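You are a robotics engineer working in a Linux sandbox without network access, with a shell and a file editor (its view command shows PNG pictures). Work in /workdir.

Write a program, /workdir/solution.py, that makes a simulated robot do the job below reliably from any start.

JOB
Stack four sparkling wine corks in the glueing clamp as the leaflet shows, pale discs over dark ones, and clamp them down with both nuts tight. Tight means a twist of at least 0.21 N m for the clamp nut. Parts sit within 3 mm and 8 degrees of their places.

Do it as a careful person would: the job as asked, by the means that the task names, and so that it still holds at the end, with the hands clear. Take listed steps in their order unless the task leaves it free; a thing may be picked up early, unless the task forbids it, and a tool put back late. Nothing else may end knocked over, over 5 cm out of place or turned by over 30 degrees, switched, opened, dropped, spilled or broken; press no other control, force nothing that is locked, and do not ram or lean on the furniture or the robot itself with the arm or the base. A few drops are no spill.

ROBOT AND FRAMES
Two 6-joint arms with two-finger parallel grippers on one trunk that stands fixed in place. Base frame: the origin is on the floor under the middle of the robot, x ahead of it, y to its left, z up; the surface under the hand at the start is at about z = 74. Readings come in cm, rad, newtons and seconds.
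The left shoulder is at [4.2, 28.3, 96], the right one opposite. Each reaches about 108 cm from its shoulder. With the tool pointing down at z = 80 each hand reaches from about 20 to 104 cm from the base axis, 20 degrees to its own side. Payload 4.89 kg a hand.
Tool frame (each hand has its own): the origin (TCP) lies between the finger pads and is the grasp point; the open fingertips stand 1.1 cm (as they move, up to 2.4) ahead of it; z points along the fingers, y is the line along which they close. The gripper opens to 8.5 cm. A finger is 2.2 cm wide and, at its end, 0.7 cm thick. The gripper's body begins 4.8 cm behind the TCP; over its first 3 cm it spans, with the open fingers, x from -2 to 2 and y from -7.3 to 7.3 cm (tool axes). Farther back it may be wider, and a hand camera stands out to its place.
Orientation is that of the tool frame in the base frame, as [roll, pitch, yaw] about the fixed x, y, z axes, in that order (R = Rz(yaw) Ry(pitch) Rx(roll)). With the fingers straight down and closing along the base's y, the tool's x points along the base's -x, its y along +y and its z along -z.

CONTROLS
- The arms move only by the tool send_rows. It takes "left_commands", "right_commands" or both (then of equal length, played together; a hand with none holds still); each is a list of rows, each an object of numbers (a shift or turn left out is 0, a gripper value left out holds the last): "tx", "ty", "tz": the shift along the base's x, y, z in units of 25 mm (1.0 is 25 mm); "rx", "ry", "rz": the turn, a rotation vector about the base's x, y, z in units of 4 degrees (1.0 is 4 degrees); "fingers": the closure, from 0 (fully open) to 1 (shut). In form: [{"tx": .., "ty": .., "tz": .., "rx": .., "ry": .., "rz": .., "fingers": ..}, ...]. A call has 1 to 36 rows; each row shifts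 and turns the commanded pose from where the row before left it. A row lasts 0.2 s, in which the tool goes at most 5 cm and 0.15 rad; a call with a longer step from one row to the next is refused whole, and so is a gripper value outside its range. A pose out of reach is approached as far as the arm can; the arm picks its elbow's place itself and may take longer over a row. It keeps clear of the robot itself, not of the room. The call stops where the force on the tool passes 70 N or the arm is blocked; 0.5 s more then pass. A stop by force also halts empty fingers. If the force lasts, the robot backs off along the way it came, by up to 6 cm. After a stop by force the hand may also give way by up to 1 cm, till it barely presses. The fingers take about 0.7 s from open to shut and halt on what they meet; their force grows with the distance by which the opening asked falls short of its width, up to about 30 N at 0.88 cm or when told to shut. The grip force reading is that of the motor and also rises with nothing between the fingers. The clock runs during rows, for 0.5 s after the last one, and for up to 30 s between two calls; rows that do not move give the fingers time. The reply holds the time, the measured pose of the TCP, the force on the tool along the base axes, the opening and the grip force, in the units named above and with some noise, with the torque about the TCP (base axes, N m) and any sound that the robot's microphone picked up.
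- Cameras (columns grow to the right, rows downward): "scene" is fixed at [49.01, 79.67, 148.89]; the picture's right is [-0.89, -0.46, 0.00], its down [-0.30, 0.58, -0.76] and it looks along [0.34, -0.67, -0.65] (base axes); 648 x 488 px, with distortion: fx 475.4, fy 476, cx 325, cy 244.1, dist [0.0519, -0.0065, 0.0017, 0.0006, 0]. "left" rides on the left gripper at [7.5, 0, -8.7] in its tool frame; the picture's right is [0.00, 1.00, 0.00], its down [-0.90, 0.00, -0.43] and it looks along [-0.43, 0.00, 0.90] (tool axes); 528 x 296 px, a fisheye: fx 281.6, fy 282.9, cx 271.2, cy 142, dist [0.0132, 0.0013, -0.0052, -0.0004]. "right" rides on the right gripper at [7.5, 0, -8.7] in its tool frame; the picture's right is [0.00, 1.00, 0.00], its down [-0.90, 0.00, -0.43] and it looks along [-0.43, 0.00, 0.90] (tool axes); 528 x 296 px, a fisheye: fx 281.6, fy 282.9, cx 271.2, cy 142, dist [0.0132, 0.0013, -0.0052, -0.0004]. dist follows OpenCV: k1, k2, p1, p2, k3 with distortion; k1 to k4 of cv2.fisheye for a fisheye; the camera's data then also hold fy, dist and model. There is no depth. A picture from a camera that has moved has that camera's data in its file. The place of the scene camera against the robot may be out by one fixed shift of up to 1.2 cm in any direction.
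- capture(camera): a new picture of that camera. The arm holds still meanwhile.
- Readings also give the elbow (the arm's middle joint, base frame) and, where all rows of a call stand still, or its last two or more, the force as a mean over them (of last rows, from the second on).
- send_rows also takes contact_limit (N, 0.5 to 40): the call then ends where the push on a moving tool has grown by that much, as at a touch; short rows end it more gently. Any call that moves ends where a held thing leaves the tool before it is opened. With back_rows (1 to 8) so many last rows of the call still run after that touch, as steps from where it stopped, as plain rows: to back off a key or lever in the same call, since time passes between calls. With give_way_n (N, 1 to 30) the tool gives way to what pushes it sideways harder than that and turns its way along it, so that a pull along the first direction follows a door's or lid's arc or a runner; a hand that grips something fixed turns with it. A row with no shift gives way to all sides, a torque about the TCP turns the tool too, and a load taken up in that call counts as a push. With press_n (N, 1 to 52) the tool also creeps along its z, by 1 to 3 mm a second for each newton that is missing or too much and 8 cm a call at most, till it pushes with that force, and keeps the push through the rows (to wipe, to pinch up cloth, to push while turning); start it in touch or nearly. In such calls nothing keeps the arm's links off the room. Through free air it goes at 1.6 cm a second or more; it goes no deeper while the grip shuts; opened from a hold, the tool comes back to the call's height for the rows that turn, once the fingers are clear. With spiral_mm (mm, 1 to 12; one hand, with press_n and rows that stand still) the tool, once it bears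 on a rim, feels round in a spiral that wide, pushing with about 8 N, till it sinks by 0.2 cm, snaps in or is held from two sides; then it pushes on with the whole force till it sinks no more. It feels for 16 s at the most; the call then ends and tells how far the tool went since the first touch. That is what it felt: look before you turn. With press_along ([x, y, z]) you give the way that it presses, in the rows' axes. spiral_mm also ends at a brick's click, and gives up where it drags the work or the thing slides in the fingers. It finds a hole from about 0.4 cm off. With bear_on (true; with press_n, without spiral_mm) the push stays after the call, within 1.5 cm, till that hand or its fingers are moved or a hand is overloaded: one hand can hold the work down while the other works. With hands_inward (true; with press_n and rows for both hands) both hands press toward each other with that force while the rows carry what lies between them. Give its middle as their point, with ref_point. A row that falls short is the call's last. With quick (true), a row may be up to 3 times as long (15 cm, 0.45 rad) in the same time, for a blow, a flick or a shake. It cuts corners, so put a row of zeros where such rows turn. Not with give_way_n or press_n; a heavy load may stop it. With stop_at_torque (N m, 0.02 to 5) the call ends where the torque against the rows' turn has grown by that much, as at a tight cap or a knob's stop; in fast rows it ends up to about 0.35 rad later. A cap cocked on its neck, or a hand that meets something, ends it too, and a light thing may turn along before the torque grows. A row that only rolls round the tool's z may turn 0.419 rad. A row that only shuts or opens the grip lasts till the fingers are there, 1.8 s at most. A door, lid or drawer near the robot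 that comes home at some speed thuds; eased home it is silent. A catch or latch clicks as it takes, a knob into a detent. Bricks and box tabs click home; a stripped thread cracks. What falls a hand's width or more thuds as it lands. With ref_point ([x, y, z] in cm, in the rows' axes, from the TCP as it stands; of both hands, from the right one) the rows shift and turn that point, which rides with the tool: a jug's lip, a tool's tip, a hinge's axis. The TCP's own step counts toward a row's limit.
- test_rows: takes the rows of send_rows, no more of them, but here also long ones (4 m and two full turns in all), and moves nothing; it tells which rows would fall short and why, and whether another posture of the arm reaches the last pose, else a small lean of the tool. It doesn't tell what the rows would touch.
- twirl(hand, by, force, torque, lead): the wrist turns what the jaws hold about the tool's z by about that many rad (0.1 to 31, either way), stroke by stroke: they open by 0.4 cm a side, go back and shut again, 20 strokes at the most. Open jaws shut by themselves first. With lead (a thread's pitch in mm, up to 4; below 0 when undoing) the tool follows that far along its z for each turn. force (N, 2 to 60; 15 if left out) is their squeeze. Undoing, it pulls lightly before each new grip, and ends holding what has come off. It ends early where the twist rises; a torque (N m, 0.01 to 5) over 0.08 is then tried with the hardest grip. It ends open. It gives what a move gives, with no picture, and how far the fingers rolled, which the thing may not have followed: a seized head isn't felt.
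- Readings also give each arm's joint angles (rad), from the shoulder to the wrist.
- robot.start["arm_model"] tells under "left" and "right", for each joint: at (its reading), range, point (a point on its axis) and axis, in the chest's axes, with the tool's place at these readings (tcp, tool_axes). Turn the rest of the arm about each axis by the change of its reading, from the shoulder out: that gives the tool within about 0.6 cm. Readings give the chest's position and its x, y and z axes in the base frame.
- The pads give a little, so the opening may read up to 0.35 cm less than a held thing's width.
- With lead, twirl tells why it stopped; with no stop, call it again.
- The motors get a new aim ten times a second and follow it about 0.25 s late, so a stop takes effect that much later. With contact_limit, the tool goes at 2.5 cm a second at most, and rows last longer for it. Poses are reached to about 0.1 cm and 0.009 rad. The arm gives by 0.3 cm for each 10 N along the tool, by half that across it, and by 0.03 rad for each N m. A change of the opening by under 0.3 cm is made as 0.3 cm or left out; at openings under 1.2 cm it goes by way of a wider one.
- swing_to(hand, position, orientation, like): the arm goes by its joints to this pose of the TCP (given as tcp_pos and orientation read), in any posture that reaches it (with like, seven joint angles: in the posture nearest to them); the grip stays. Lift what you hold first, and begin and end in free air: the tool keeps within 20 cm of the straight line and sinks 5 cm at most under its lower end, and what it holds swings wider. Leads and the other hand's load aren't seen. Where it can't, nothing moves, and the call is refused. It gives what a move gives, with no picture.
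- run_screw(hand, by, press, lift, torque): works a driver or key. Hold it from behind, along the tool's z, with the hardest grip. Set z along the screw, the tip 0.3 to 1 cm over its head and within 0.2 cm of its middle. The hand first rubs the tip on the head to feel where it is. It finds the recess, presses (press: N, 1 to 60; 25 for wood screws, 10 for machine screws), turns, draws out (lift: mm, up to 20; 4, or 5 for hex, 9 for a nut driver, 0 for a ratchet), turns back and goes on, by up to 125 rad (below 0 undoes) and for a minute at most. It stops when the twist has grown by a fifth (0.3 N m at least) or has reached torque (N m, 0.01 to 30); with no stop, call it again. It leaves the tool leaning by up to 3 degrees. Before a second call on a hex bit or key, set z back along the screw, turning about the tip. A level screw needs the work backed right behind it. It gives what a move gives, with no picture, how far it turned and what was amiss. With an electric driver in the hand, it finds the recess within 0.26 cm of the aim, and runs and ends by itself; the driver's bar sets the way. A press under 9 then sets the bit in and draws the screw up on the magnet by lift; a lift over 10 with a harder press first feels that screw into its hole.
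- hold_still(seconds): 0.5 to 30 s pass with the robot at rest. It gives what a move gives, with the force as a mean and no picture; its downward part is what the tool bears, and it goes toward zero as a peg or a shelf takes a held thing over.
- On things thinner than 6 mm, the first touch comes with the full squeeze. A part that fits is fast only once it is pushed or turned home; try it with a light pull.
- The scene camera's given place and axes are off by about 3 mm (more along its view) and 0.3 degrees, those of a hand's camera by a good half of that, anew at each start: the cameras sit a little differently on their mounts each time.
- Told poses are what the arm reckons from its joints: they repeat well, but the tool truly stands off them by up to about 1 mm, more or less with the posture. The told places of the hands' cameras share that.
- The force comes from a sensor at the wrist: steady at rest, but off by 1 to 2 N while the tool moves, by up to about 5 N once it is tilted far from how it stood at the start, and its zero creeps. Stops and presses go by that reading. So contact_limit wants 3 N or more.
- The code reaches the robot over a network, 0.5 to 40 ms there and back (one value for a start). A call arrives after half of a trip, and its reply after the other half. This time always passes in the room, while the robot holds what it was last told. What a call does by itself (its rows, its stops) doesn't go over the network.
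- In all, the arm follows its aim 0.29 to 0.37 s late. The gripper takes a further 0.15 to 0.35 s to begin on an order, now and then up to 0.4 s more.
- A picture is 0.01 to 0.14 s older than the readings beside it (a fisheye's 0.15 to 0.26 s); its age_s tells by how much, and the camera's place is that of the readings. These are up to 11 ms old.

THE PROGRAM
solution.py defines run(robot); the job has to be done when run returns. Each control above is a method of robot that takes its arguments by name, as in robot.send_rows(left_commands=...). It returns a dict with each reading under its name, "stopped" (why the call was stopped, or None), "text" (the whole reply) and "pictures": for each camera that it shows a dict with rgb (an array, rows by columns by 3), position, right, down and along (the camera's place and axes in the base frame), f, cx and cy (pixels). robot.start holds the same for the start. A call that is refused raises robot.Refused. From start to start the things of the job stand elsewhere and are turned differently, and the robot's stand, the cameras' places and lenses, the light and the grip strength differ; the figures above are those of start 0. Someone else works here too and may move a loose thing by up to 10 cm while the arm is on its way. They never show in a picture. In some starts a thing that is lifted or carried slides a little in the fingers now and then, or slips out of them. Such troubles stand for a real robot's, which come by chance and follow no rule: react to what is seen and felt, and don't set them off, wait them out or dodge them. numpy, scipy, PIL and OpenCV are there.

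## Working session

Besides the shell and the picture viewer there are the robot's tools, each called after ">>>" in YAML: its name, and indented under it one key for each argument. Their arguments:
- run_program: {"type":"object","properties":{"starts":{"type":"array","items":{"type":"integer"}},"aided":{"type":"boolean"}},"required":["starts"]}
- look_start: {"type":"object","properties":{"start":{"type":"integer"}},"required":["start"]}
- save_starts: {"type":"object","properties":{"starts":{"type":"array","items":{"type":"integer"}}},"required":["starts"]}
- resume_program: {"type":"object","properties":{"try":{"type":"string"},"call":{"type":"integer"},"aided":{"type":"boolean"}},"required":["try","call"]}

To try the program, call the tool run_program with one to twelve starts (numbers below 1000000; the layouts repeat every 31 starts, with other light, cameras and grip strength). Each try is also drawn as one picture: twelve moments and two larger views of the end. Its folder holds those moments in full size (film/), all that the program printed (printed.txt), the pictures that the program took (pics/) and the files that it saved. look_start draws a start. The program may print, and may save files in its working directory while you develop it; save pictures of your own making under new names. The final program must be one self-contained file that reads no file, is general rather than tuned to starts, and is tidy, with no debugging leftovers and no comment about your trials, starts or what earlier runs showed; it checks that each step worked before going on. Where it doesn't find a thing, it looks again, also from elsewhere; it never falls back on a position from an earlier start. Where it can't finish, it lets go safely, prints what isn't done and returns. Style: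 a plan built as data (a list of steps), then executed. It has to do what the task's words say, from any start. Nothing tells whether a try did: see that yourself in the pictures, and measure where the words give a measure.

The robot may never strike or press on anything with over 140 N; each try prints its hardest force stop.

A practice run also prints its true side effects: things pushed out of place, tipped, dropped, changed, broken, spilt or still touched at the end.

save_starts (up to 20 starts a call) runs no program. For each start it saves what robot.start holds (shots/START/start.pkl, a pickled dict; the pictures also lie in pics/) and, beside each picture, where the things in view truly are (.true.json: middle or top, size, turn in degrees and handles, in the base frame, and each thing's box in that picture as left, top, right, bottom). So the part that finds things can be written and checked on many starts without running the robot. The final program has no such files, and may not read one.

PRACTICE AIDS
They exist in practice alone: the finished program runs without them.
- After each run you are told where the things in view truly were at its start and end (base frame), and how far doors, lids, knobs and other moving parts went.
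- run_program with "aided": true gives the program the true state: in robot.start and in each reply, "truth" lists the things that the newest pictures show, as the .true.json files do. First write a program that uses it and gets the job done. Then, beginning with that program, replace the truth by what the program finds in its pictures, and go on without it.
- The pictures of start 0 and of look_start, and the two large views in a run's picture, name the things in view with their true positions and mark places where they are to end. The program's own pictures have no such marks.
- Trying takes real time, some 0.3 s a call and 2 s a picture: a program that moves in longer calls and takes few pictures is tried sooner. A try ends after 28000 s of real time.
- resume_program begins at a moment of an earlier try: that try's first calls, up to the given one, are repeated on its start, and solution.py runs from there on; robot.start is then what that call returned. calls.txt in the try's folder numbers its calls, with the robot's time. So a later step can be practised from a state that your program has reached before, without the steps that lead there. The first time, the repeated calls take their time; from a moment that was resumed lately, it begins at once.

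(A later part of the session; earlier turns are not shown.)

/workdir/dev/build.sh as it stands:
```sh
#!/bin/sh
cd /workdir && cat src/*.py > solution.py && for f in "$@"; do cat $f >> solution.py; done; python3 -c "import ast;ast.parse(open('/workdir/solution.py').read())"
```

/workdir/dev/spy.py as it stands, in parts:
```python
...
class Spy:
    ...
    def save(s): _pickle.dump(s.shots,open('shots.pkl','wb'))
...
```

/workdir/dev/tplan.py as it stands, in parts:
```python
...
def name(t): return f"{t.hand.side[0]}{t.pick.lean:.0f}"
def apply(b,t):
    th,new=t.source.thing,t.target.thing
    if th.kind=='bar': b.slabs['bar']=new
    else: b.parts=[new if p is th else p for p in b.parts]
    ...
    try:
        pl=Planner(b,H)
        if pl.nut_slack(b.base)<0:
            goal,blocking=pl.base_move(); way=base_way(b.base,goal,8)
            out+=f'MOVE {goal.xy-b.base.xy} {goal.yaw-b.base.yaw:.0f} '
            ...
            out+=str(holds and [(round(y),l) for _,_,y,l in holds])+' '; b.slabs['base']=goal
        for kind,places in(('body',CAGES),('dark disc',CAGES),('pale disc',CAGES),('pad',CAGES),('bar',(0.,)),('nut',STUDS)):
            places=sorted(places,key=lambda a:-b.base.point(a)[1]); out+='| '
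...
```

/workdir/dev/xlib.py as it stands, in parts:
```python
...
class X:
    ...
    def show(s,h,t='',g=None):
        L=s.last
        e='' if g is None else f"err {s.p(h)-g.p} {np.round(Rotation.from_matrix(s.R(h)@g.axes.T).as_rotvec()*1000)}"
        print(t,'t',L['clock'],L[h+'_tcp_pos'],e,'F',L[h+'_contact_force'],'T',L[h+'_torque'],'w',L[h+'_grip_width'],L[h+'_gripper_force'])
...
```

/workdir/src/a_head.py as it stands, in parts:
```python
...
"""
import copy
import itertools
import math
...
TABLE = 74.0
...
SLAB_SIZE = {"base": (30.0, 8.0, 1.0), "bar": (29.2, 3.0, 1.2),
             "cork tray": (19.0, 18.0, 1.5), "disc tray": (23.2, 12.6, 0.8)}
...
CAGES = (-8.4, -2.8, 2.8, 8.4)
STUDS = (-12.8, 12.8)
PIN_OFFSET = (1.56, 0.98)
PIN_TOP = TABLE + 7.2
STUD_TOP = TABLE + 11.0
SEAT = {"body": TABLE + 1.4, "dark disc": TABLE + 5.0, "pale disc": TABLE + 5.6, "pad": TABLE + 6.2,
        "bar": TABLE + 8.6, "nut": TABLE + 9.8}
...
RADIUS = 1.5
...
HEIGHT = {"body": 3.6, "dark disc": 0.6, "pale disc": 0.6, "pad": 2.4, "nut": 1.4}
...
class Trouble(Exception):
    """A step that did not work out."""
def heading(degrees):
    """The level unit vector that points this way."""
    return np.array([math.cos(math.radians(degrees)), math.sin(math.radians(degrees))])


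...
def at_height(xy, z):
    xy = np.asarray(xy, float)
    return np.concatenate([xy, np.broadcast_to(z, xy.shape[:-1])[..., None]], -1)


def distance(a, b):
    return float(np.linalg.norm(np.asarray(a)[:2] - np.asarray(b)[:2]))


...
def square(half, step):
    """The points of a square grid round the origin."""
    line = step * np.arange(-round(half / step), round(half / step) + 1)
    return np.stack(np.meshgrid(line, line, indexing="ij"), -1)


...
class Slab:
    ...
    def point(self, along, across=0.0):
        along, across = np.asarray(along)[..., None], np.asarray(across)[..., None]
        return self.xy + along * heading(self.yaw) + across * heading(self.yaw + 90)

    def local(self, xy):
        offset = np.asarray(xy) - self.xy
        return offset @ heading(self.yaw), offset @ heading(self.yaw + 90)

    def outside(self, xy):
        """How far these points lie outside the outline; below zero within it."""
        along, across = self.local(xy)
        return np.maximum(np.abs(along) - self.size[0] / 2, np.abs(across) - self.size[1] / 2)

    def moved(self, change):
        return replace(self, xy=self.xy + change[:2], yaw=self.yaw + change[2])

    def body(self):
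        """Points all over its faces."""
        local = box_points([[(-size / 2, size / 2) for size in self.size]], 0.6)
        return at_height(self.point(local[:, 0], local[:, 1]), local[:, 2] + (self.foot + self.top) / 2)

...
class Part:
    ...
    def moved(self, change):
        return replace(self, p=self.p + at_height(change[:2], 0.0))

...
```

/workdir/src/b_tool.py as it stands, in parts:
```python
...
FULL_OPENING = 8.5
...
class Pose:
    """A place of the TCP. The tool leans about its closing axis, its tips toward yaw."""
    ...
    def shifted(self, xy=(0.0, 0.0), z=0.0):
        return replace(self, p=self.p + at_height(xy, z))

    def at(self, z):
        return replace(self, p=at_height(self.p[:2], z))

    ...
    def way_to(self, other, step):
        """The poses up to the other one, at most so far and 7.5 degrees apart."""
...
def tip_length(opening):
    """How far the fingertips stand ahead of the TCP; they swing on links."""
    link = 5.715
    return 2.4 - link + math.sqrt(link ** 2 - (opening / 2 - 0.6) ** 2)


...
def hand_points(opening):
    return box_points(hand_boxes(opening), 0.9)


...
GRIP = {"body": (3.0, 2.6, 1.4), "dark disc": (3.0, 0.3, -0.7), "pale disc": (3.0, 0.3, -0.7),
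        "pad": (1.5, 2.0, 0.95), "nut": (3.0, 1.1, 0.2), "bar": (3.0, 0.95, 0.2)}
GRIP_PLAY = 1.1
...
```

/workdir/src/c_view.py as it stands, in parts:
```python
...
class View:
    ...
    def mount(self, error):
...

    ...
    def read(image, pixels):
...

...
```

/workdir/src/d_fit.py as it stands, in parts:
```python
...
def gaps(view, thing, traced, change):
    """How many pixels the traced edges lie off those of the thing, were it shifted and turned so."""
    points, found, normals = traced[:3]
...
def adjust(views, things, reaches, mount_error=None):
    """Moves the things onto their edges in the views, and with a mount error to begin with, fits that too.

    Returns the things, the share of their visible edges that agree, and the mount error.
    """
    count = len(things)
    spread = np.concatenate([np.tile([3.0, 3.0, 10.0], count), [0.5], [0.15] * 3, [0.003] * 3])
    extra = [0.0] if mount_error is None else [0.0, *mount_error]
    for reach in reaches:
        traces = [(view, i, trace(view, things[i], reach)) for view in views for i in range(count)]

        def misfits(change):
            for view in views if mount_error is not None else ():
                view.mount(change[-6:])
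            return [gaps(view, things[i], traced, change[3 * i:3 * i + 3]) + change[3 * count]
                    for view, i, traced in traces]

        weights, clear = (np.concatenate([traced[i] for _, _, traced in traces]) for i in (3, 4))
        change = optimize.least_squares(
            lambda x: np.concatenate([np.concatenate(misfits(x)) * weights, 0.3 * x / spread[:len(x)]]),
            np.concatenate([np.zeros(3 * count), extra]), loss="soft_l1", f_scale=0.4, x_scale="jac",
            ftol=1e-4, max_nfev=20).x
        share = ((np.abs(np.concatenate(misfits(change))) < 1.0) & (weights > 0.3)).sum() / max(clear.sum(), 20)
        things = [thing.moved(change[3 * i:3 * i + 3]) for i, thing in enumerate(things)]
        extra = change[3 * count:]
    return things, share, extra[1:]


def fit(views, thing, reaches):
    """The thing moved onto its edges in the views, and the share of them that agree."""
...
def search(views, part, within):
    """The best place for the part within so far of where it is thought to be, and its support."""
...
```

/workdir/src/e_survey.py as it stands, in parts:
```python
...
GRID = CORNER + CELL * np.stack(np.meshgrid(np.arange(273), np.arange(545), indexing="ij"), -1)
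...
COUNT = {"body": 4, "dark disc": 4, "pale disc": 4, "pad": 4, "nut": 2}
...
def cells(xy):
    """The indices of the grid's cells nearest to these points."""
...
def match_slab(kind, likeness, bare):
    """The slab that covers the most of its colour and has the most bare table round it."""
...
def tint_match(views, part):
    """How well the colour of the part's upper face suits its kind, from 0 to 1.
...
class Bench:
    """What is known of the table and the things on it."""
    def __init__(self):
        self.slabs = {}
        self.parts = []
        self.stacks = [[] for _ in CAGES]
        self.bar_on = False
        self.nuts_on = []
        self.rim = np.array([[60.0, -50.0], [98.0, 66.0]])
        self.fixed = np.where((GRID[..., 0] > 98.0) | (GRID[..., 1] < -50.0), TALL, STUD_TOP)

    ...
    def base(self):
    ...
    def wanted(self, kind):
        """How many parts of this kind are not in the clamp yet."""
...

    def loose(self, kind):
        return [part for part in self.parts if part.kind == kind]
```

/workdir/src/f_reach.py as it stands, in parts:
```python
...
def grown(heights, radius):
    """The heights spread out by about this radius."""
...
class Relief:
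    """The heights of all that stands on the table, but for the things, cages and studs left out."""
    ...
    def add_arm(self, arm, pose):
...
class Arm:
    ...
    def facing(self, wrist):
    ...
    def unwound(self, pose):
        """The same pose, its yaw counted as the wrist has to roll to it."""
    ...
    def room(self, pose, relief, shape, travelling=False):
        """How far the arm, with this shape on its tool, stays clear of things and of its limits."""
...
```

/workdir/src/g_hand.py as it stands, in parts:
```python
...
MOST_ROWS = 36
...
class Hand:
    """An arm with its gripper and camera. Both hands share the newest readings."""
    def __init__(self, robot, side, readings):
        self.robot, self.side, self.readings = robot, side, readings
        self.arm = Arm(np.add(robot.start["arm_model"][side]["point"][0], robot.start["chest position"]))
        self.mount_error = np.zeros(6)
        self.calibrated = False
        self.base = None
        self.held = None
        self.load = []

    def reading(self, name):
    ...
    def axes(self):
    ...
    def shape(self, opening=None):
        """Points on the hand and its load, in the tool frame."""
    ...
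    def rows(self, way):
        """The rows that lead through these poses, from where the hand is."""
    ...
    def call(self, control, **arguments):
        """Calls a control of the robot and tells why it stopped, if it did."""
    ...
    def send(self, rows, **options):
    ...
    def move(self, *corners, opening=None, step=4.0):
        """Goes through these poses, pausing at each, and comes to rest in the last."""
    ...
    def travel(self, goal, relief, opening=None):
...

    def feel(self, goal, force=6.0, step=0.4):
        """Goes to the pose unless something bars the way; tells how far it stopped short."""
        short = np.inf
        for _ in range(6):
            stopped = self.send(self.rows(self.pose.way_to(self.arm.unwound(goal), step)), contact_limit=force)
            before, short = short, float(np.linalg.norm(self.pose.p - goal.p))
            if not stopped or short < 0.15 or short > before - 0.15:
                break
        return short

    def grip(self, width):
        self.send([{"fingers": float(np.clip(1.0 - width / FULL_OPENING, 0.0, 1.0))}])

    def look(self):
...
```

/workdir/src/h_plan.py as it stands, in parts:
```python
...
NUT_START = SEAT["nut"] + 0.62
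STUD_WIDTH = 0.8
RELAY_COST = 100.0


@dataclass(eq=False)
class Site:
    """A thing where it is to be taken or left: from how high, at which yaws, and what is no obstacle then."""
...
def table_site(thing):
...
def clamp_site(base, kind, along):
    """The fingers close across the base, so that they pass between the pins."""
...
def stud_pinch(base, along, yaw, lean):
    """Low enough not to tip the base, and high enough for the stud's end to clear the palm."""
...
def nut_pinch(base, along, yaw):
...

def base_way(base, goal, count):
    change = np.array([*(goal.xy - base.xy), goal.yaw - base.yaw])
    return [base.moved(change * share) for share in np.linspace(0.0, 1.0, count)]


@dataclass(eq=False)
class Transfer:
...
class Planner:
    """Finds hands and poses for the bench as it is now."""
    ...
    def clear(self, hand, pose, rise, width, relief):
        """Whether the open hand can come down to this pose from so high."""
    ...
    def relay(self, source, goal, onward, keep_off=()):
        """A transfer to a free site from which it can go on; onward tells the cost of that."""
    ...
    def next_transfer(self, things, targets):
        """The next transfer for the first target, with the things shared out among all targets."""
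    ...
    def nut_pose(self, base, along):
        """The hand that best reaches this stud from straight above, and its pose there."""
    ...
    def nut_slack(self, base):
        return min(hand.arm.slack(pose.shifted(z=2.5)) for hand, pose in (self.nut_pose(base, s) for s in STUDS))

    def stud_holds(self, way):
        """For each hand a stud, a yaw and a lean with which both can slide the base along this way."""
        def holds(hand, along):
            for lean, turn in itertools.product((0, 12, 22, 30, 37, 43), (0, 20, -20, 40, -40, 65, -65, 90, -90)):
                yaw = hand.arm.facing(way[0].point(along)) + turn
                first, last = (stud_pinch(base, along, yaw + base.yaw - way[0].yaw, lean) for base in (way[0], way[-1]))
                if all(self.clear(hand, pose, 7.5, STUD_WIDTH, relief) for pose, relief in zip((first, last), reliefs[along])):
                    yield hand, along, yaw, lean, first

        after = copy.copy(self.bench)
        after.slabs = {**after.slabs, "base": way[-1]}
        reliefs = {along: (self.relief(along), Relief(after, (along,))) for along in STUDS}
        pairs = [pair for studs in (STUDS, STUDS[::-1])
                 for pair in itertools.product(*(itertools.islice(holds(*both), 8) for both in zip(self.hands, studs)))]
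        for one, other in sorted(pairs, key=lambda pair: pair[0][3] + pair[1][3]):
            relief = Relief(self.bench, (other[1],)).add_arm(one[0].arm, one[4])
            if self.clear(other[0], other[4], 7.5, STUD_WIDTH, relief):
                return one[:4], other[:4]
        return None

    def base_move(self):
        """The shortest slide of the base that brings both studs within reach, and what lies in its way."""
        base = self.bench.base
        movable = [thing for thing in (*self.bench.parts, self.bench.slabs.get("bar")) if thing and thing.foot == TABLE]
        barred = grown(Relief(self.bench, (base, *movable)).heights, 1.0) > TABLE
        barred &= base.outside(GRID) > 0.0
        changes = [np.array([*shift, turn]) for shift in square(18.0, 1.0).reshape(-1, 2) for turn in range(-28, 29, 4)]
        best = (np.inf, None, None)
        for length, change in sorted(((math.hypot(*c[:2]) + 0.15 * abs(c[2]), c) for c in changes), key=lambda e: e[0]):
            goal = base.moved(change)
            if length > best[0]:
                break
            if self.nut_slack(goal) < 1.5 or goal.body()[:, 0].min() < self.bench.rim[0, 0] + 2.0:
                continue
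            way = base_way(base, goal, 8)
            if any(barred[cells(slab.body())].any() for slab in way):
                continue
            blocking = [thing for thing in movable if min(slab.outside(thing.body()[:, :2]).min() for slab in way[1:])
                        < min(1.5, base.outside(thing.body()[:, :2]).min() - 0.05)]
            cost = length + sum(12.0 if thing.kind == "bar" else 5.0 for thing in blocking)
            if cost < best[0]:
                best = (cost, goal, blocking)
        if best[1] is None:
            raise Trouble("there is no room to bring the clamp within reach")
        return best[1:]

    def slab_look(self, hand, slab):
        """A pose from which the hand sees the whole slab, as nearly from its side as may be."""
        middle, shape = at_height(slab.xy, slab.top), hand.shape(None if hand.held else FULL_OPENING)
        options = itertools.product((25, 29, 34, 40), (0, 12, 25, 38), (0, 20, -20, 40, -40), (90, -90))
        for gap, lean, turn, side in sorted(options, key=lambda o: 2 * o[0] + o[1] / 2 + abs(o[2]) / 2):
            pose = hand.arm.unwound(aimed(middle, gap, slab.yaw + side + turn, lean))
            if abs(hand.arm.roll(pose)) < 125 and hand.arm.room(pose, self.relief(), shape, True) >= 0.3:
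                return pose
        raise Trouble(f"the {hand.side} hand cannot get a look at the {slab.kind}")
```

```bash
cd /workdir && cat > src/i_job.py <<'EOF'


# ---------------------------------------------------------------- the job

PARK = {"left": Pose(np.array([52.0, 46.0, 102.0])), "right": Pose(np.array([52.0, -26.0, 102.0]))}

# Rounds of places (x, y, yaw, lean) from which the hands look over the table.
SURVEY_HEIGHT = TABLE + 23.0
SURVEYS = ({"left": [(70, 46, 0, 0), (85, 37, 0, 10), (83, 15, 0, 10), (70, 6, 0, 0)],
            "right": [(80, -8, 0, 10), (84, -27, 0, 10), (70, -22, 0, 0)]},
           {"left": [(76, 54, 15, 0), (88, 48, -20, 5), (76, 26, -10, 0), (86, 4, 15, 5)],
            "right": [(66, -8, 10, 0), (86, -18, 20, 5), (76, -31, -15, 0)]})

# Rolls and heights from which a camera looks at one part, to learn how it sits on its mount.
CALIBRATION_LOOKS = ((-120, 8.0), (0, 8.0), (120, 8.0), (60, 15.0))

PITCH = 0.125
TIGHT_TORQUES = (0.3, 0.25)


class Job:
    """The actions of which the plan is made. Each raises Trouble where it finds that it has not worked."""

    def __init__(self, robot):
        readings = dict(robot.start)
        self.hands = [Hand(robot, side, readings) for side in PARK]
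        self.bench = Bench()

    def planner(self):
        return Planner(self.bench, self.hands)

    def go(self, hand, pose, opening=None):
        """Takes the hand to this pose, with the other one out of its way."""
        relief = Relief(self.bench)
        for other in self.hands:
            if other is not hand and np.linalg.norm(other.pose.p - PARK[other.side].p) > 1.0:
                other.travel(PARK[other.side], relief)
        hand.travel(pose, relief, opening)

    def park(self):
        for hand in self.hands:
            hand.travel(PARK[hand.side], Relief(self.bench))

    # Looking

    def survey(self):
        """Looks over the table, and again from elsewhere if something is missing."""
        views = []
        for stations in SURVEYS:
            for hand in self.hands:
                hand.base_view = None
                for x, y, yaw, lean in stations[hand.side]:
                    self.go(hand, Pose(np.array([x, y, SURVEY_HEIGHT]), yaw, lean), FULL_OPENING)
                    views.append(hand.look())
            self.bench.survey(views)
            if not self.bench.missing():
                return
        lacking = [kind for kind in self.bench.missing() if kind in SLAB_SIZE]
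        if lacking:
            raise Trouble(f"the {lacking[0]} is not to be seen")

    def calibrate(self, number):
        """Learns how the camera sits on its mount, by looking at the same parts from all round."""
        hand = self.hands[number]
        poses, parts = self.planner().calibration(hand)
        views = []
        for pose in poses:
            self.go(hand, pose, 2 * RADIUS + GRIP_PLAY)
            views.append(hand.look())
        parts = [search(views, part, 1.0)[0] for part in parts]
        _, share, error = adjust(views, parts, (8, 4, 2, 2), np.zeros(6))
        note("calibrated", hand.side, share, error)
        if share < 0.5:
            raise Trouble(f"the {hand.side} camera's pictures do not agree")
        hand.mount_error = error

    def place_slab(self, views, kind, reaches):
        """Takes note of where these views show the slab."""
        slab, share = fit(views, self.bench.slabs[kind], reaches)
        note("slab", kind, len(views), share, slab.xy, slab.yaw, slab.xy - self.bench.slabs[kind].xy)
        if share < 0.3:
            raise Trouble(f"the {kind} is not where it was")
        self.bench.slabs[kind] = slab
        return slab

    def sight(self, hand, kind):
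        """A view of the whole slab."""
        self.go(hand, self.planner().slab_look(hand, self.bench.slabs[kind]), FULL_OPENING)
        view = hand.look()
        self.place_slab([view], kind, (10, 5, 3, 2))
        return view

    def sight_base(self, hand):
        hand.base_view = hand.base_view or self.sight(hand, "base")

    def base_below(self, hand):
        """The base as the hand sees it from where it is now."""
        return self.place_slab([hand.base_view, hand.look()], "base", (4, 2))

    @staticmethod
    def part_below(hand, part, within):
        """The part as the hand sees it from where it is now."""
        views = [hand.look()]
        seen, sureness = search(views, part, within)
        note("part", part.kind, sureness, tint_match(views, seen), fit(views, seen, (3, 2))[1],
             fit(views, seen, (3, 2))[0].xy - part.xy)
        if sureness * tint_match(views, seen) < 0.25:
            raise Trouble(f"the {part.kind} is not where it should be")
        return fit(views, seen, (3, 2))[0]

    # Carrying

    def take(self, transfer):
        hand, site, thing = transfer.hand, transfer.source, transfer.source.thing
        width = GRIP[thing.kind][0]
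        side_view = thing.kind == "bar" and self.sight(hand, "bar")
        self.go(hand, transfer.pick.shifted(z=site.rise), width + GRIP_PLAY)
        if side_view:
            seen = self.place_slab([side_view, hand.look()], "bar", (4, 2))
        else:
            seen = self.part_below(hand, thing, 1.25)
        site = replace(site, thing=seen)
        pick = site.pose(transfer.pick.yaw, transfer.pick.lean)
        if hand.feel(pick, seen.top - seen.foot + 1.0) > 0.35:
            raise Trouble(f"the fingers met something on their way down to the {thing.kind}")
        hand.hold(seen, pick)
        self.bench.remove(thing)
        hand.origin = site, pick
        hand.move(pick.shifted(z=site.rise))

    def set_down(self, hand, site, pose):
        """Leaves what the hand holds at a free site."""
        self.go(hand, pose.shifted(z=site.rise))
        hand.feel(pose, 1.0)
        hand.release(site.rise)
        self.bench.add(site.thing)

    def fetch(self, kind, places):
        """Takes up a thing for the first of these places in the clamp, by way of a free site if need be."""
        for _ in range(3):
            things = self.bench.loose(kind)
            if not things:
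                raise Trouble(f"no loose {kind} is to be seen")
            targets = [clamp_site(self.bench.base, kind, along) for along in places]
            transfer = self.planner().next_transfer(things, targets)
            if transfer.target is targets[0]:
                self.sight_base(transfer.hand)
            self.take(transfer)
            if transfer.target is targets[0]:
                return transfer
            self.set_down(transfer.hand, transfer.target, transfer.place)
        raise Trouble(f"the {kind} cannot be brought to the clamp")

    def install(self, kind, along):
        """Puts a thing of this kind into its cage or onto its studs."""
        transfer = self.fetch(kind, [place for place in PLACES[kind] if place <= along])
        hand = transfer.hand
        self.go(hand, transfer.place.shifted(z=transfer.target.rise))
        site = clamp_site(self.base_below(hand), kind, along)
        pose = site.pose(transfer.place.yaw, transfer.place.lean)
        pose = pose.shifted(-hand.offset * heading(pose.yaw))
        short = hand.feel(pose, site.rise - 0.9)
        note("short", kind, short)
        if short > SHORT_OF_SEAT[kind]:
            raise Trouble(f"the {kind} does not go in")
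        hand.release(site.rise)
        self.bench.installed(kind, along)
        if kind != "bar":
            self.part_below(hand, site.thing, 0.4)

    # The clamp

    def bring_within_reach(self):
        """Slides the base by its studs till each can be reached from straight above."""
        if self.planner().nut_slack(self.bench.base) >= 0.0:
            return
        way, blocking, holds = self.planner().base_move()
        note("base move", way[-1].xy - way[0].xy, way[-1].yaw - way[0].yaw, blocking, [h[1:] for h in holds])
        for thing in blocking:
            transfer = self.planner().relay(table_site(thing), thing.xy, lambda site: 0.0, way)
            self.take(transfer)
            self.set_down(transfer.hand, transfer.target, transfer.place)
        for hand in self.hands:
            self.sight_base(hand)
        self.park()
        for hand, along, yaw, lean in holds:
            hand.travel(stud_pinch(self.bench.base, along, yaw, lean).shifted(z=STUD_RISE), Relief(self.bench),
                        STUD_WIDTH + GRIP_PLAY)
            if hand.feel(stud_pinch(self.base_below(hand), along, yaw, lean), STUD_RISE - 0.5) > 0.5:
                raise Trouble("the fingers met something on their way down the stud")
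        for hand in self.hands:
            hand.grip(0.0)
        slide(self.hands, self.bench.base, way[-1])
        self.bench.slabs["base"] = way[-1]
        for hand in self.hands:
            hand.release(STUD_RISE)
        self.survey()
        if self.planner().nut_slack(self.bench.base) < 0.0:
            raise Trouble("the clamp is still too far off")

    def over_nut(self, along, opening):
        hand, pose = self.planner().nut_pose(self.bench.base, along)
        self.sight_base(hand)
        self.go(hand, pose.shifted(z=NUT_RISE), opening)
        return hand, nut_pinch(self.base_below(hand), along, pose.yaw)

    def turn_nut(self, along, angle, torque):
        """Turns the nut on by at most this angle in rad; tells whether the twist rose to this torque."""
        hand, pose = self.over_nut(along, 2 * RADIUS + GRIP_PLAY)
        if hand.feel(pose.shifted(z=PITCH * angle / math.tau), NUT_RISE - 0.5) > 0.35:
            raise Trouble("the fingers do not get round the nut")
        stopped = hand.call("twirl", hand=hand.side, by=angle, lead=10 * PITCH, torque=torque)
        hand.move(hand.pose.shifted(z=NUT_RISE))
        return bool(stopped) and "torque asked for" in stopped

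    def gap_under_nut(self, along):
        """Feels how far the nut stands above the bar."""
        hand, pose = self.over_nut(along, 0.0)
        nut = hand.touch(pose, STUD_TOP + 0.1, STUD_TOP + 1.8)
        inward = self.bench.base.point(along - math.copysign(3.5, along)) - pose.p[:2]
        hand.move(hand.pose.shifted(inward))
        gap = nut - HEIGHT["nut"] - hand.touch(pose.shifted(inward), SEAT["nut"] - 0.4, SEAT["nut"] + 0.6)
        hand.move(hand.pose.shifted(z=1.5))
        note("gap", along, nut, gap)
        return gap

    def start_nut(self, along):
        self.turn_nut(along, 12.0, TIGHT_TORQUES[0])
        self.gaps[along] = self.gap_under_nut(along)
        if self.gaps[along] > NUT_START - SEAT["nut"] - 0.08:
            raise Trouble("the nut has not taken the thread")

    def run_nut_down(self, along):
        """Stops just short of the bar, which one nut alone would lever off the far stacks."""
        while self.gaps[along] > 0.05:
            angle = min(math.tau * (self.gaps[along] - 0.02) / PITCH, 14.0)
            self.turn_nut(along, angle, TIGHT_TORQUES[0])
            self.gaps[along] -= PITCH * angle / math.tau

    def tighten(self):
        """Turns the nuts by turns, till both have held against the torque one after the other."""
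        held = 0
        for turn, along in zip(range(28), itertools.cycle(STUDS)):
            held = held + 1 if self.turn_nut(along, 2.5, TIGHT_TORQUES[turn >= 14]) else 0
            if held == 4:
                return
        raise Trouble("the nuts do not come tight")

    # After trouble

    def let_go(self):
        """Puts back what a hand holds, and lifts the open hands clear of the clamp."""
        for hand in self.hands:
            if not hand.held and hand.width < FULL_OPENING - 1.0:
                hand.grip(min(hand.width + 0.5, FULL_OPENING))
            hand.lift(STUD_TOP + 4.0)
            if hand.held:
                self.set_down(hand, *hand.origin)

    def recover(self):
        self.let_go()
        self.survey()


# ---------------------------------------------------------------- the plan

@dataclass
class Step:
    words: str
    action: object
    arguments: tuple = ()


PLAN = [
    Step("find the clamp and the parts", Job.survey),
    *(Step(f"calibrate the {side} camera", Job.calibrate, (number,)) for number, side in enumerate(PARK)),
    Step("bring the clamp within reach", Job.bring_within_reach),
    *(Step(f"put a {kind} into cage {number}", Job.install, (kind, along))
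      for kind in ("body", "dark disc", "pale disc", "pad") for number, along in enumerate(PLACES[kind], 1)),
    Step("keep the clamp within reach", Job.bring_within_reach),
    Step("lay the bar on the pads", Job.install, ("bar", 0.0)),
    *(step for number, along in enumerate(PLACES["nut"], 1)
      for step in (Step(f"set a nut on stud {number}", Job.install, ("nut", along)),
                   Step(f"start nut {number} on its thread", Job.start_nut, (along,)))),
    *(Step(f"run nut {number} down", Job.run_nut_down, (along,)) for number, along in enumerate(PLACES["nut"], 1)),
    Step("tighten both nuts", Job.tighten),
    Step("take the hands clear", Job.park),
]
ATTEMPTS = 5


def perform(job, step, troubles):
    """Does the step, looking again and trying anew after trouble; tells whether it worked."""
    for attempt in range(ATTEMPTS):
        try:
            if attempt:
                job.recover()
            step.action(job, *step.arguments)
            return True
        except troubles as trouble:
            print(f"{step.words}: {trouble}")
    return False


def run(robot):
    job, troubles = Job(robot), (Trouble, robot.Refused)
    for number, step in enumerate(PLAN):
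        if not perform(job, step, troubles):
            with contextlib.suppress(*troubles):
                job.let_go()
                job.park()
            print("Not done: " + "; ".join(step.words for step in PLAN[number:]))
            return
    print("Done: four corks are stacked and both nuts are tight.")
EOF
python3 - <<'EOF'
import re
def sub(f,a,b,c=1):
    s=open(f).read(); assert a in s,(f,a); open(f,'w').write(s.replace(a,b) if c==0 else s.replace(a,b,c))
sub('src/i_job.py','        self.bench = Bench()\n','        self.bench = Bench()\n        self.gaps = {}\n')
sub('src/i_job.py','TIGHT_TORQUES = (0.3, 0.25)\n','''TIGHT_TORQUES = (0.3, 0.25)

# How far above its seat a thing may come to a stop, for having slid in the fingers, and still be in.
SHORT_OF_SEAT = {"body": 1.5, "dark disc": 1.2, "pale disc": 1.1, "pad": 0.6, "bar": 0.9, "nut": 0.9}
''')
sub('src/a_head.py','import copy\n','import contextlib\nimport copy\n')
sub('src/a_head.py','PIN_OFFSET =','''PLACES = {**dict.fromkeys(("body", "dark disc", "pale disc", "pad"), CAGES[::-1]), "bar": (0.0,), "nut": STUDS[::-1]}
PIN_OFFSET =''')
# least share among the views
sub('src/d_fit.py','''        weights, clear = (np.concatenate([traced[i] for _, _, traced in traces]) for i in (3, 4))
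''','''        weights, clear = (np.concatenate([traced[i] for _, _, traced in traces]) for i in (3, 4))
        shown_in = np.concatenate([[views.index(view)] * len(traced[0]) for view, _, traced in traces])
''')
sub('src/d_fit.py','''        share = ((np.abs(np.concatenate(misfits(change))) < 1.0) & (weights > 0.3)).sum() / max(clear.sum(), 20)
''','''        agreeing = (np.abs(np.concatenate(misfits(change))) < 1.0) & (weights > 0.3)
        share = (np.bincount(shown_in, agreeing) / np.maximum(np.bincount(shown_in, clear), 20)).min()
''')
sub('src/d_fit.py','the share of their visible edges that agree, and the mount error.','the share of their visible edges that agree in the worst view, and the mount error.')
sub('src/e_survey.py','''        self.slabs = {}
        for kind in likeness:
            slab = None if kind == "bar" and self.bar_on else match_slab(kind, likeness[kind], bare)
            if slab:
''','''        known, self.slabs = self.slabs, {}
        for kind in likeness:
            slab = None if kind == "bar" and self.bar_on else match_slab(kind, likeness[kind], bare)
            if slab:
                slab.yaw += 180 * round((known.get(kind, slab).yaw - slab.yaw) / 180)
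''')
sub('src/e_survey.py','''    def loose(self, kind):
        return [part for part in self.parts if part.kind == kind]
''','''    def loose(self, kind):
        return [thing for thing in (*self.parts, *self.slabs.values()) if thing.kind == kind]

    def missing(self):
        """The kinds of which too few have been found."""
        needed = {**dict.fromkeys(SLAB_SIZE, 1), "bar": int(not self.bar_on)}
        needed.update({kind: self.wanted(kind) for kind in COUNT})
        return [kind for kind, count in needed.items() if len(self.loose(kind)) < count]

    def add(self, thing):
        if thing.kind in SLAB_SIZE:
            self.slabs[thing.kind] = thing
        else:
            self.parts.append(thing)

    def remove(self, thing):
        self.slabs.pop(thing.kind, None)
        self.parts = [part for part in self.parts if part is not thing]

    def installed(self, kind, along):
        if kind == "bar":
            self.bar_on = True
        elif kind == "nut":
            self.nuts_on.append(along)
        else:
            self.stacks[CAGES.index(along)].append(kind)
''')
sub('src/g_hand.py','''        self.calibrated = False
        self.base = None
        self.held = None
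        self.load = []
''','''        self.base_view = None
        self.held = None
        self.load = []
        self.offset = 0.0
        self.origin = None
''')
sub('src/g_hand.py','''    def feel(self, goal, force=6.0, step=0.4):
        """Goes to the pose unless something bars the way; tells how far it stopped short."""
        short = np.inf
        for _ in range(6):
            stopped = self.send(self.rows(self.pose.way_to(self.arm.unwound(goal), step)), contact_limit=force)
            before, short = short, float(np.linalg.norm(self.pose.p - goal.p))
            if not stopped or short < 0.15 or short > before - 0.15:
                break
        return short

    def grip(self, width):
        self.send([{"fingers": float(np.clip(1.0 - width / FULL_OPENING, 0.0, 1.0))}])
''','''    def lift(self, height):
        """Goes straight up till the fingertips and the load are above this height."""
        pose = self.pose
        lowest = (pose.p + self.shape() @ pose.axes.T)[:, 2].min()
        if lowest < height:
            self.move(pose.shifted(z=height - lowest))

    def feel(self, goal, straight):
        """Comes down to the pose, the last so much straight, till it meets something; tells how far short."""
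        goal, short = self.arm.unwound(goal), np.inf
        for _ in range(6):
            pose = self.pose
            corner = goal.at(min(goal.p[2] + straight, pose.p[2]))
            stopped = self.send(self.rows(pose.way_to(corner, 0.5) + corner.way_to(goal, 0.4)), contact_limit=6.0)
            before, short = short, float(np.linalg.norm(self.pose.p - goal.p))
            if not stopped or short < 0.15 or short > before - 0.15:
                break
        return short

    def touch(self, pose, low, high):
        """The height, within these bounds, at which the shut fingertips touch what is under this pose."""
        above, below = (pose.at(height + tip_length(0.0)) for height in (high + 0.2, low - 0.2))
        self.move(above)
        self.send(self.rows(above.way_to(below, 0.08)), contact_limit=3.0)
        height = self.pose.p[2] - tip_length(0.0)
        self.move(above)
        return height

    def grip(self, width):
        self.send([{"fingers": float(np.clip(1.0 - width / FULL_OPENING, 0.0, 1.0))}])

    def hold(self, thing, pick):
        """Shuts the fingers on the thing, for which this pose was aimed at."""
        self.grip(0.0)
        if abs(self.width - GRIP[thing.kind][0]) > 0.3:
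            raise Trouble(f"the fingers did not shut on the {thing.kind}")
        pose = self.pose
        self.held, self.load = thing, [(thing.body() - pose.p) @ pose.axes]
        self.offset = (pick.p - pose.p)[:2] @ heading(pose.yaw)

    def release(self, rise):
        self.grip(self.width + GRIP_PLAY)
        self.held, self.load = None, []
        self.move(self.pose.shifted(z=rise))
''')
open('src/g_hand.py','a').write('''

def slide(hands, slab, goal):
    """Both hands take the slab that they hold along the table."""
    count = 2 + math.ceil(max(distance(slab.point(along), goal.point(along)) for along in STUDS) / 0.8)
    commands = {}
    for hand in hands:
        pose = hand.pose
        way = [Pose(at_height(step.point(*slab.local(pose.p[:2])), pose.p[2]), pose.yaw + step.yaw - slab.yaw, pose.lean)
               for step in slab.way_to(goal, min(count, MOST_ROWS))]
        commands[f"{hand.side}_commands"] = hand.rows(way)
    hands[0].call("send_rows", **commands)
''')
sub('src/a_head.py','''    def body(self):
        """Points all over its faces."""''','''    def way_to(self, other, count):
        change = np.array([*(other.xy - self.xy), other.yaw - self.yaw])
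        return [self.moved(change * share) for share in np.linspace(0.0, 1.0, count)]

    def body(self):
        """Points all over its faces."""''')
sub('src/h_plan.py','''def base_way(base, goal, count):
    change = np.array([*(goal.xy - base.xy), goal.yaw - base.yaw])
    return [base.moved(change * share) for share in np.linspace(0.0, 1.0, count)]


''','')
sub('src/h_plan.py','STUD_WIDTH = 0.8\n','STUD_WIDTH = 0.8\nSTUD_RISE = 7.5\nNUT_RISE = 2.5\n')
sub('src/h_plan.py','7.5, STUD_WIDTH','STUD_RISE, STUD_WIDTH',0)
sub('src/h_plan.py','pose.shifted(z=2.5)','pose.shifted(z=NUT_RISE)')
EOF
grep -n "def base_move" -A32 src/h_plan.py | head -5
```

```text
175:    def base_move(self):
176-        """The shortest slide of the base that brings both studs within reach, and what lies in its way."""
177-        base = self.bench.base
178-        movable = [thing for thing in (*self.bench.parts, self.bench.slabs.get("bar")) if thing and thing.foot == TABLE]
179-        barred = grown(Relief(self.bench, (base, *movable)).heights, 1.0) > TABLE
```

```bash
cd /workdir && python3 - <<'EOF'
s=open('src/h_plan.py').read()
a=s.index('    def stud_holds(self, way):'); b=s.index('    def slab_look(')
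s=s[:a]+'''    def stud_holds(self, way, cleared):
        """For each hand a stud, a yaw and a lean with which both can slide the base along this way."""
        def holds(hand, along):
            for lean, turn in itertools.product((0, 12, 22, 30, 37, 43), (0, 20, -20, 40, -40, 65, -65, 90, -90)):
                yaw = hand.arm.facing(way[0].point(along)) + turn
                poses = [stud_pinch(base, along, yaw + base.yaw - way[0].yaw, lean) for base in (way[0], way[-1])]
                if all(self.clear(hand, pose, STUD_RISE, STUD_WIDTH, relief)
                       for pose, relief in zip(poses, reliefs[along])):
                    yield hand, along, yaw, lean, poses[0]

        after = copy.copy(self.bench)
        after.slabs = {**after.slabs, "base": way[-1]}
        reliefs = {along: [Relief(bench, (along, *cleared)) for bench in (self.bench, after)] for along in STUDS}
        pairs = [pair for studs in (STUDS, STUDS[::-1])
                 for pair in itertools.product(*(itertools.islice(holds(*both), 8) for both in zip(self.hands, studs)))]
        for one, other in sorted(pairs, key=lambda pair: pair[0][3] + pair[1][3]):
            relief = Relief(self.bench, (other[1], *cleared)).add_arm(one[0].arm, one[4])
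            if self.clear(other[0], other[4], STUD_RISE, STUD_WIDTH, relief):
                return one[:4], other[:4]
        return None

    def base_ways(self):
        """Ways of the base that bring both studs within reach, short ones first, each with what lies in it."""
        base = self.bench.base
        movable = [thing for thing in (*self.bench.parts, *self.bench.loose("bar")) if thing.foot == TABLE]
        barred = (grown(Relief(self.bench, (base, *movable)).heights, 1.0) > TABLE) & (base.outside(GRID) > 0.4)
        changes = [(*shift, turn) for shift in square(18.0, 1.0).reshape(-1, 2) for turn in range(-24, 25, 4)]
        for change in sorted(changes, key=slide_cost):
            way = base.way_to(base.moved(np.array(change)), 8)
            if self.nut_slack(way[-1]) < 1.5 or way[-1].body()[:, 0].min() < self.bench.rim[0, 0] + 2.0:
                continue
            if not any(barred[cells(slab.body())].any() for slab in way):
                gaps = {thing: [slab.outside(thing.body()[:, :2]).min() for slab in way] for thing in movable}
                blocking = [thing for thing in movable if min(gaps[thing][1:]) < min(1.5, gaps[thing][0] - 0.05)]
                yield slide_cost(change) + sum(12.0 if thing.kind == "bar" else 5.0 for thing in blocking), way, blocking

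    def base_move(self):
        """The best way for the base, what has to be cleared from it, and how the hands hold the studs."""
        for _, way, blocking in sorted(itertools.islice(self.base_ways(), 150), key=lambda option: option[0]):
            holds = self.stud_holds(way, blocking)
            if holds:
                return way, blocking, holds
        raise Trouble("there is no room to bring the clamp within reach")

    def calibration(self, hand):
        """Poses round a part that has others near it, and all those parts."""
        def near(part):
            return [other for other in self.bench.parts if distance(other.xy, part.xy) < 9.0]

        shape = hand_points(2 * RADIUS + GRIP_PLAY)
        for part in sorted(self.bench.parts, key=lambda part: distance(part.xy, hand.arm.shoulder) - 4 * len(near(part))):
            poses = [Pose(at_height(part.xy, part.top + rise), hand.arm.facing(part.p) + roll)
                     for roll, rise in CALIBRATION_LOOKS]
            if all(hand.arm.room(pose, self.relief(), shape, True) >= 0.5 for pose in poses):
                return poses, near(part)
        raise Trouble(f"the {hand.side} hand has nothing to look at")

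'''+s[b:]
s=s.replace('''@dataclass(eq=False)
class Transfer:''','''def slide_cost(change):
    return math.hypot(*change[:2]) + 0.15 * abs(change[2])


@dataclass(eq=False)
class Transfer:''')
s=s.replace('RELAY_COST = 100.0\n','''RELAY_COST = 100.0

# Rolls and heights from which a camera looks at one part, to learn how it sits on its mount.
CALIBRATION_LOOKS = ((-120, 8.0), (0, 8.0), (120, 8.0), (60, 15.0))
''')
open('src/h_plan.py','w').write(s)
s=open('src/i_job.py').read()
s=s.replace('''# Rolls and heights from which a camera looks at one part, to learn how it sits on its mount.
CALIBRATION_LOOKS = ((-120, 8.0), (0, 8.0), (120, 8.0), (60, 15.0))

''','')
open('src/i_job.py','w').write(s)
s=open('dev/tplan.py').read()
a=s.index("            goal,blocking=pl.base_move()"); b=s.index("        for kind,places in")
s=s[:a]+'''            way,blocking,holds=pl.base_move(); goal=way[-1]
            out+=f'MOVE {goal.xy-b.base.xy} {goal.yaw-b.base.yaw:.0f} '
            for th in blocking:
                t=Planner(b,H).relay(table_site(th),th.xy,lambda s:0.0,way); out+=f'clear {th.kind} {name(t)} '; apply(b,t)
            out+=str([(round(y),l) for _,_,y,l in holds])+' '; b.slabs['base']=goal
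'''+s[b:]
s=s.replace("        pl=Planner(b,H)\n        if pl.nut","        pl=Planner(b,H); out+=' '.join(f'{c[0].kind[0]}{len(c)}' for c in (pl.calibration(h)[1] for h in H))+' '\n        if pl.nut")
open('dev/tplan.py','w').write(s)
EOF
cat > dev/wrap.py <<'EOF'


_run=run
def note(*a): SPY.log('NOTE',*[round(float(x),2) if isinstance(x,(float,np.floating)) else x for x in a])
def _hook(robot):
    global SPY
    SPY=Spy(robot); init=Job.__init__; perf=perform
    def __init__(s,r): init(s,r); SPY.hands={h.side:h for h in s.hands}; SPY.job=s
    Job.__init__=__init__
    def perform_(job,step,troubles):
        SPY.log('STEP',step.words,'call',SPY.n)
        try: _pickle.dump((job.bench,[h.mount_error for h in job.hands],job.gaps),open(f'state{SPY.n}.pkl','wb')) if 'cage 1' in step.words or 'cage' not in step.words else None
        except Exception as e: SPY.log('nopickle',e)
        return perf(job,step,troubles)
    globals()['perform']=perform_
    ti=Trouble.__init__
    def tinit(s,*a): Exception.__init__(s,*a); SPY.log('TROUBLE',*a)
    Trouble.__init__=tinit
    return SPY
def run(robot):
    spy=_hook(robot)
    try: _run(spy)
    finally: spy.save(); print('calls',spy.n,'clock',spy.last['clock'],'shots',len(spy.shots))
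EOF
sh dev/build.sh && (python3 dev/tplan.py 2 7 8 9 10 12 14 16 19 > tmp/o1.txt & python3 dev/tplan.py 21 23 24 26 27 28 29 30 > tmp/o2.txt; wait); cat tmp/o1.txt tmp/o2.txt
```

```text
2: n1 d6 MOVE [-8.  3.] -24 clear nut l0 [(-2, 0), (17, 30)] | l0 l0 l0 l0 | l10 l20 l27 r10! | l0 l10 l10 r10NOROUTE | l27 r-41 r27 r20 | l0 | l0 l0  7s
7: b3 d6 MOVE [-2.  1.] -8 [(0, 0), (20, 12)] | l0 l0 l0 l0 | r27>T>l0 l20 l27 r0>T>l0 | l10 l10 l20 l27 | l0 l41 r34 r20 | l0 | l0 l0  5s
8: b3 d6 | l0 l0 l0 l0 | l0 l10 r10 r0 | l0 l0 l10 r0 | l-10 l0 r27 r10 | TROUBLE the bar is out of reach 3s
9: b3 d6 MOVE [-2.  0.] 24 clear pad l10 [(-53, 12), (29, 0)] | l0 l0 l0 l0 | r20 r0 r0 r0 | l0 r10 r0 r0 | l10 l0 r0 r34 | l0 | l0 l0  7s
10: b3 d7 MOVE [-2. -1.] -24 [(-9, 0), (37, 22)] | l0 l0 l0 l0 | l10 r-10 r0 r0 | l0 l10 r-10 r0 | l0 l0 r10 r10 | l0 | l0 l10  5s
12: n1 d6 | l0 l0 l0 l0 | l10 r-20 r0 r0 | l0 l10 r0 r0 | l0 r20 r-20 r20 | l0 | l0 l10  3s
14: n1 d6 | l0 l0 l0 l0 | l10 l20 r-20 r0 | l0 l10 l10 r0 | l0 l0 l0 l0 | l34 | l10 l0  3s
16: b3 d6 MOVE [-9. -5.] -12 [(-24, 12), (15, 30)] | l0 l0 l10 l20 | l10 l10 r10 r0 | l0 l10 r10NOROUTE r0 | l0 l20 r20 r0 | l10 | l0 l20  8s
19: n1 d6 MOVE [-8. -4.] -24 clear pad l0 [(-5, 0), (37, 30)] | l0 l0 l0 l10 | l0 l10 r10 r0 | l0 l0 r-10 r0 | l0 r27 r10 r0 | l0 | l0 l47  8s
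21: n1 d6 MOVE [-3.  1.] -16 [(0, 0), (19, 22)] | l0 l0 l0 l0 | l10 l20 r27 l27 | l0 l10 l20 l27 | l10 l0 r34 r20 | l0 | l0 l0  5s
23: b3 d6 TROUBLE there is no room to bring the clamp within reach 25s
24: b3 d6 MOVE [-6. -1.] -24 clear pad r0 [(-5, 0), (15, 22)] | l0 l0 l0 l10 | l20 l20 r20 r10 | l0 l10 l10 r10 | l0 r34 r20 r10 | l0 | l0 l10  7s
26: b3 d6 | l0 l0 l0 l0 | l0 l10 r-20 r10 | l0 l0 l20 r-10 | l0 l0 r-27 r10 | l41 | l20 TROUBLE the nut is out of reach 8s
27: b3 d6 MOVE [-2. -1.] -12 [(-7, 0), (34, 12)] | l0 l0 l-20 l0>T>r10 | l10 l10 r20 r0 | l0 l0 r20 r0 | l0 l0 r20 r34 | l10 | l0 l20  6s
28: b3 d6 MOVE [-6.  0.] 0 [(-46, 12), (34, 0)] | l0 l0 l0 l0 | l20 r20 r10 r0 | l10 l20 r10 r0 | l0 l0 r20 l0 | l0 | l10 l0  6s
29: b3 d6 TROUBLE there is no room to bring the clamp within reach 28s
30: b3 d6 MOVE [-6.  1.] 0 [(-4, 12), (36, 12)] | l0 l0 l0 l0 | r10 r20 l10 l10 | r10 l0 l0 l10 | r10 r27 r34 l0 | r27 | l0 l0  5s
```

```bash
cd /workdir && python3 - <<'EOF'
s=open('src/h_plan.py').read()
s=s.replace('''        """Poses round a part that has others near it, and all those parts."""
        def near(part):
            return [other for other in self.bench.parts if distance(other.xy, part.xy) < 9.0]

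        shape = hand_points(2 * RADIUS + GRIP_PLAY)
        for part in sorted(self.bench.parts, key=lambda part: distance(part.xy, hand.arm.shoulder) - 4 * len(near(part))):
''','''        """Poses round a part of cork, which does not glint, and the parts that they show."""
        def near(part):
            return [other for other in corks if distance(other.xy, part.xy) < 9.0]

        corks = [part for part in self.bench.parts if part.kind not in ("pad", "nut")]
        shape = hand_points(2 * RADIUS + GRIP_PLAY)
        for part in sorted(corks, key=lambda part: distance(part.xy, hand.arm.shoulder) - 4 * len(near(part))):
''')
open('src/h_plan.py','w').write(s)
EOF
sh dev/build.sh dev/spy.py dev/wrap.py
```

```text
(no output)
```

>>> run_program:
  starts: [0,1]
  aided: true

```text
start 0: the program ran to its end; ended at 1080 s after 563 calls; force stops 0; side effects: none; picture: runs/018_start0/film.png
truly, at the start (base frame, cm): clamp base middle [77.8, 15.3, 79.5], turned 89.0 degrees; cork body middle [84.0, 43.1, 76.2], turned -91.0 degrees; dark cork disc middle [75.9, -13.7, 76.1], turned -75.0 degrees; pale cork disc middle [69.8, -15.3, 76.1], turned -75.0 degrees; press pad middle [93.6, -15.2, 75.2], turned 124.0 degrees; cork body middle [84.2, 50.3, 76.2], turned -91.0 degrees; dark cork disc middle [77.4, -19.1, 76.1], turned -75.0 degrees; pale cork disc middle [71.2, -20.7, 76.1], turned -75.0 degrees; press pad middle [78.5, -43.7, 75.2], turned -112.0 degrees; cork body middle [77.2, 43.3, 76.2], turned -91.0 degrees; dark cork disc middle [78.8, -24.5, 76.1], turned -75.0 degrees; pale cork disc middle [72.6, -26.2, 76.1], turned -75.0 degrees; press pad middle [90.5, 8.1, 75.2], turned 135.0 degrees; cork body middle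 [77.4, 50.5, 76.2], turned -91.0 degrees; dark cork disc middle [80.2, -29.9, 76.1], turned -75.0 degrees; pale cork disc middle [74.0, -31.6, 76.1], turned -75.0 degrees
truly, at the end (base frame, cm): clamp base middle [77.8, 15.3, 79.5], turned 89.0 degrees; cork body middle [77.8, 12.5, 77.2], turned -93.0 degrees; dark cork disc middle [78.1, 23.7, 79.3], turned -73.0 degrees; pale cork disc middle [78.0, 23.7, 79.9], turned -73.0 degrees; press pad middle [77.8, 12.4, 81.4], turned 142.0 degrees; cork body middle [78.1, 23.7, 77.2], turned -91.0 degrees; dark cork disc middle [77.9, 18.1, 79.3], turned -116.0 degrees; pale cork disc middle [77.9, 18.1, 79.9], turned -76.0 degrees; press pad middle [77.9, 18.1, 81.4], turned 44.0 degrees; cork body middle [77.6, 6.9, 77.2], turned -92.0 degrees; dark cork disc middle [77.8, 12.5, 79.3], turned -75.0 degrees; pale cork disc middle [77.6, 6.9, 79.9], turned -75.0 degrees; press pad middle [78.0, 23.6, 81.4], turned 130.0 degrees; cork body middle [77.9, 18.1, 77.2], turned -92.0 degrees; dark cork disc middle [77.6, 6.9, 79.3], turned -74.0 degrees; pale cork disc middle [77.8, 12.5, 79.9], turned 34.0 degrees
put a body into cage 2: the body does not go in
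put a body into cage 2: the body does not go in
put a dark disc into cage 4: the dark disc does not go in
put a dark disc into cage 4: the dark disc does not go in
start nut 2 on its thread: the nut has not taken the thread
start nut 2 on its thread: the base is not to be seen
start nut 2 on its thread: the base is not to be seen
start nut 2 on its thread: the base is not to be seen
start nut 2 on its thread: the base is not to be seen
Not done: start nut 2 on its thread; run nut 1 down; run nut 2 down; tighten both nuts; take the hands clear
calls 563 clock 1080.1 shots 175

start 1: the program ran to its end; ended at 951 s after 525 calls; force stops 0; side effects: none; picture: runs/018_start1/film.png
truly, at the start (base frame, cm): clamp base middle [77.4, 7.1, 79.5], turned -95.0 degrees; cork body middle [80.4, 31.5, 76.2], turned -104.0 degrees; dark cork disc middle [83.6, -13.8, 76.1], turned -66.0 degrees; pale cork disc middle [77.8, -16.3, 76.1], turned -66.0 degrees; press pad middle [89.6, 9.7, 75.2], turned -113.0 degrees; cork body middle [82.1, 38.5, 76.2], turned -104.0 degrees; dark cork disc middle [85.9, -18.9, 76.1], turned -66.0 degrees; pale cork disc middle [80.0, -21.5, 76.1], turned -66.0 degrees; press pad middle [64.9, -20.2, 75.2], turned -158.0 degrees; cork body middle [73.7, 33.1, 76.2], turned -104.0 degrees; dark cork disc middle [88.1, -24.1, 76.1], turned -66.0 degrees; pale cork disc middle [82.2, -26.6, 76.1], turned -66.0 degrees; press pad middle [86.4, -2.2, 75.2], turned 107.0 degrees; cork body middle [75.5, 40.1, 76.2], turned -104.0 degrees; dark cork disc middle [90.3, -29.2, 76.1], turned -66.0 degrees; pale cork disc middle [84.5, -31.7, 76.1], turned -66.0 degrees
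truly, at the end (base frame, cm): clamp base middle [77.4, 7.1, 79.5], turned -95.0 degrees; cork body middle [76.7, -1.3, 77.2], turned -113.0 degrees; dark cork disc middle [78.2, 15.5, 79.3], turned -59.0 degrees; pale cork disc middle [77.7, 9.9, 79.9], turned -74.0 degrees; press pad middle [78.1, 15.4, 81.4], turned -117.0 degrees; cork body middle [77.7, 9.9, 77.2], turned -109.0 degrees; dark cork disc middle [77.7, 9.9, 79.3], turned -74.0 degrees; pale cork disc middle [77.2, 4.3, 79.9], turned -74.0 degrees; press pad middle [76.7, -1.2, 81.4], turned -163.0 degrees; cork body middle [77.2, 4.3, 77.2], turned -109.0 degrees; dark cork disc middle [77.2, 4.4, 79.3], turned -73.0 degrees; pale cork disc middle [76.7, -1.2, 79.9], turned -72.0 degrees; press pad middle [77.2, 4.4, 81.4], turned 104.0 degrees; cork body middle [78.2, 15.5, 77.2], turned -109.0 degrees; dark cork disc middle [76.7, -1.2, 79.3], turned -75.0 degrees; pale cork disc middle [78.1, 15.5, 79.9], turned 40.0 degrees
put a body into cage 4: the body is not where it should be
put a dark disc into cage 2: the dark disc does not go in
put a dark disc into cage 2: the dark disc does not go in
put a pale disc into cage 3: the pale disc does not go in
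start nut 1 on its thread: the nut has not taken the thread
start nut 1 on its thread: the base is not to be seen
start nut 1 on its thread: the base is not to be seen
start nut 1 on its thread: the base is not to be seen
start nut 1 on its thread: the base is not to be seen
Not done: start nut 1 on its thread; set a nut on stud 2; start nut 2 on its thread; run nut 1 down; run nut 2 down; tighten both nuts; take the hands clear
calls 525 clock 951.1 shots 169
```

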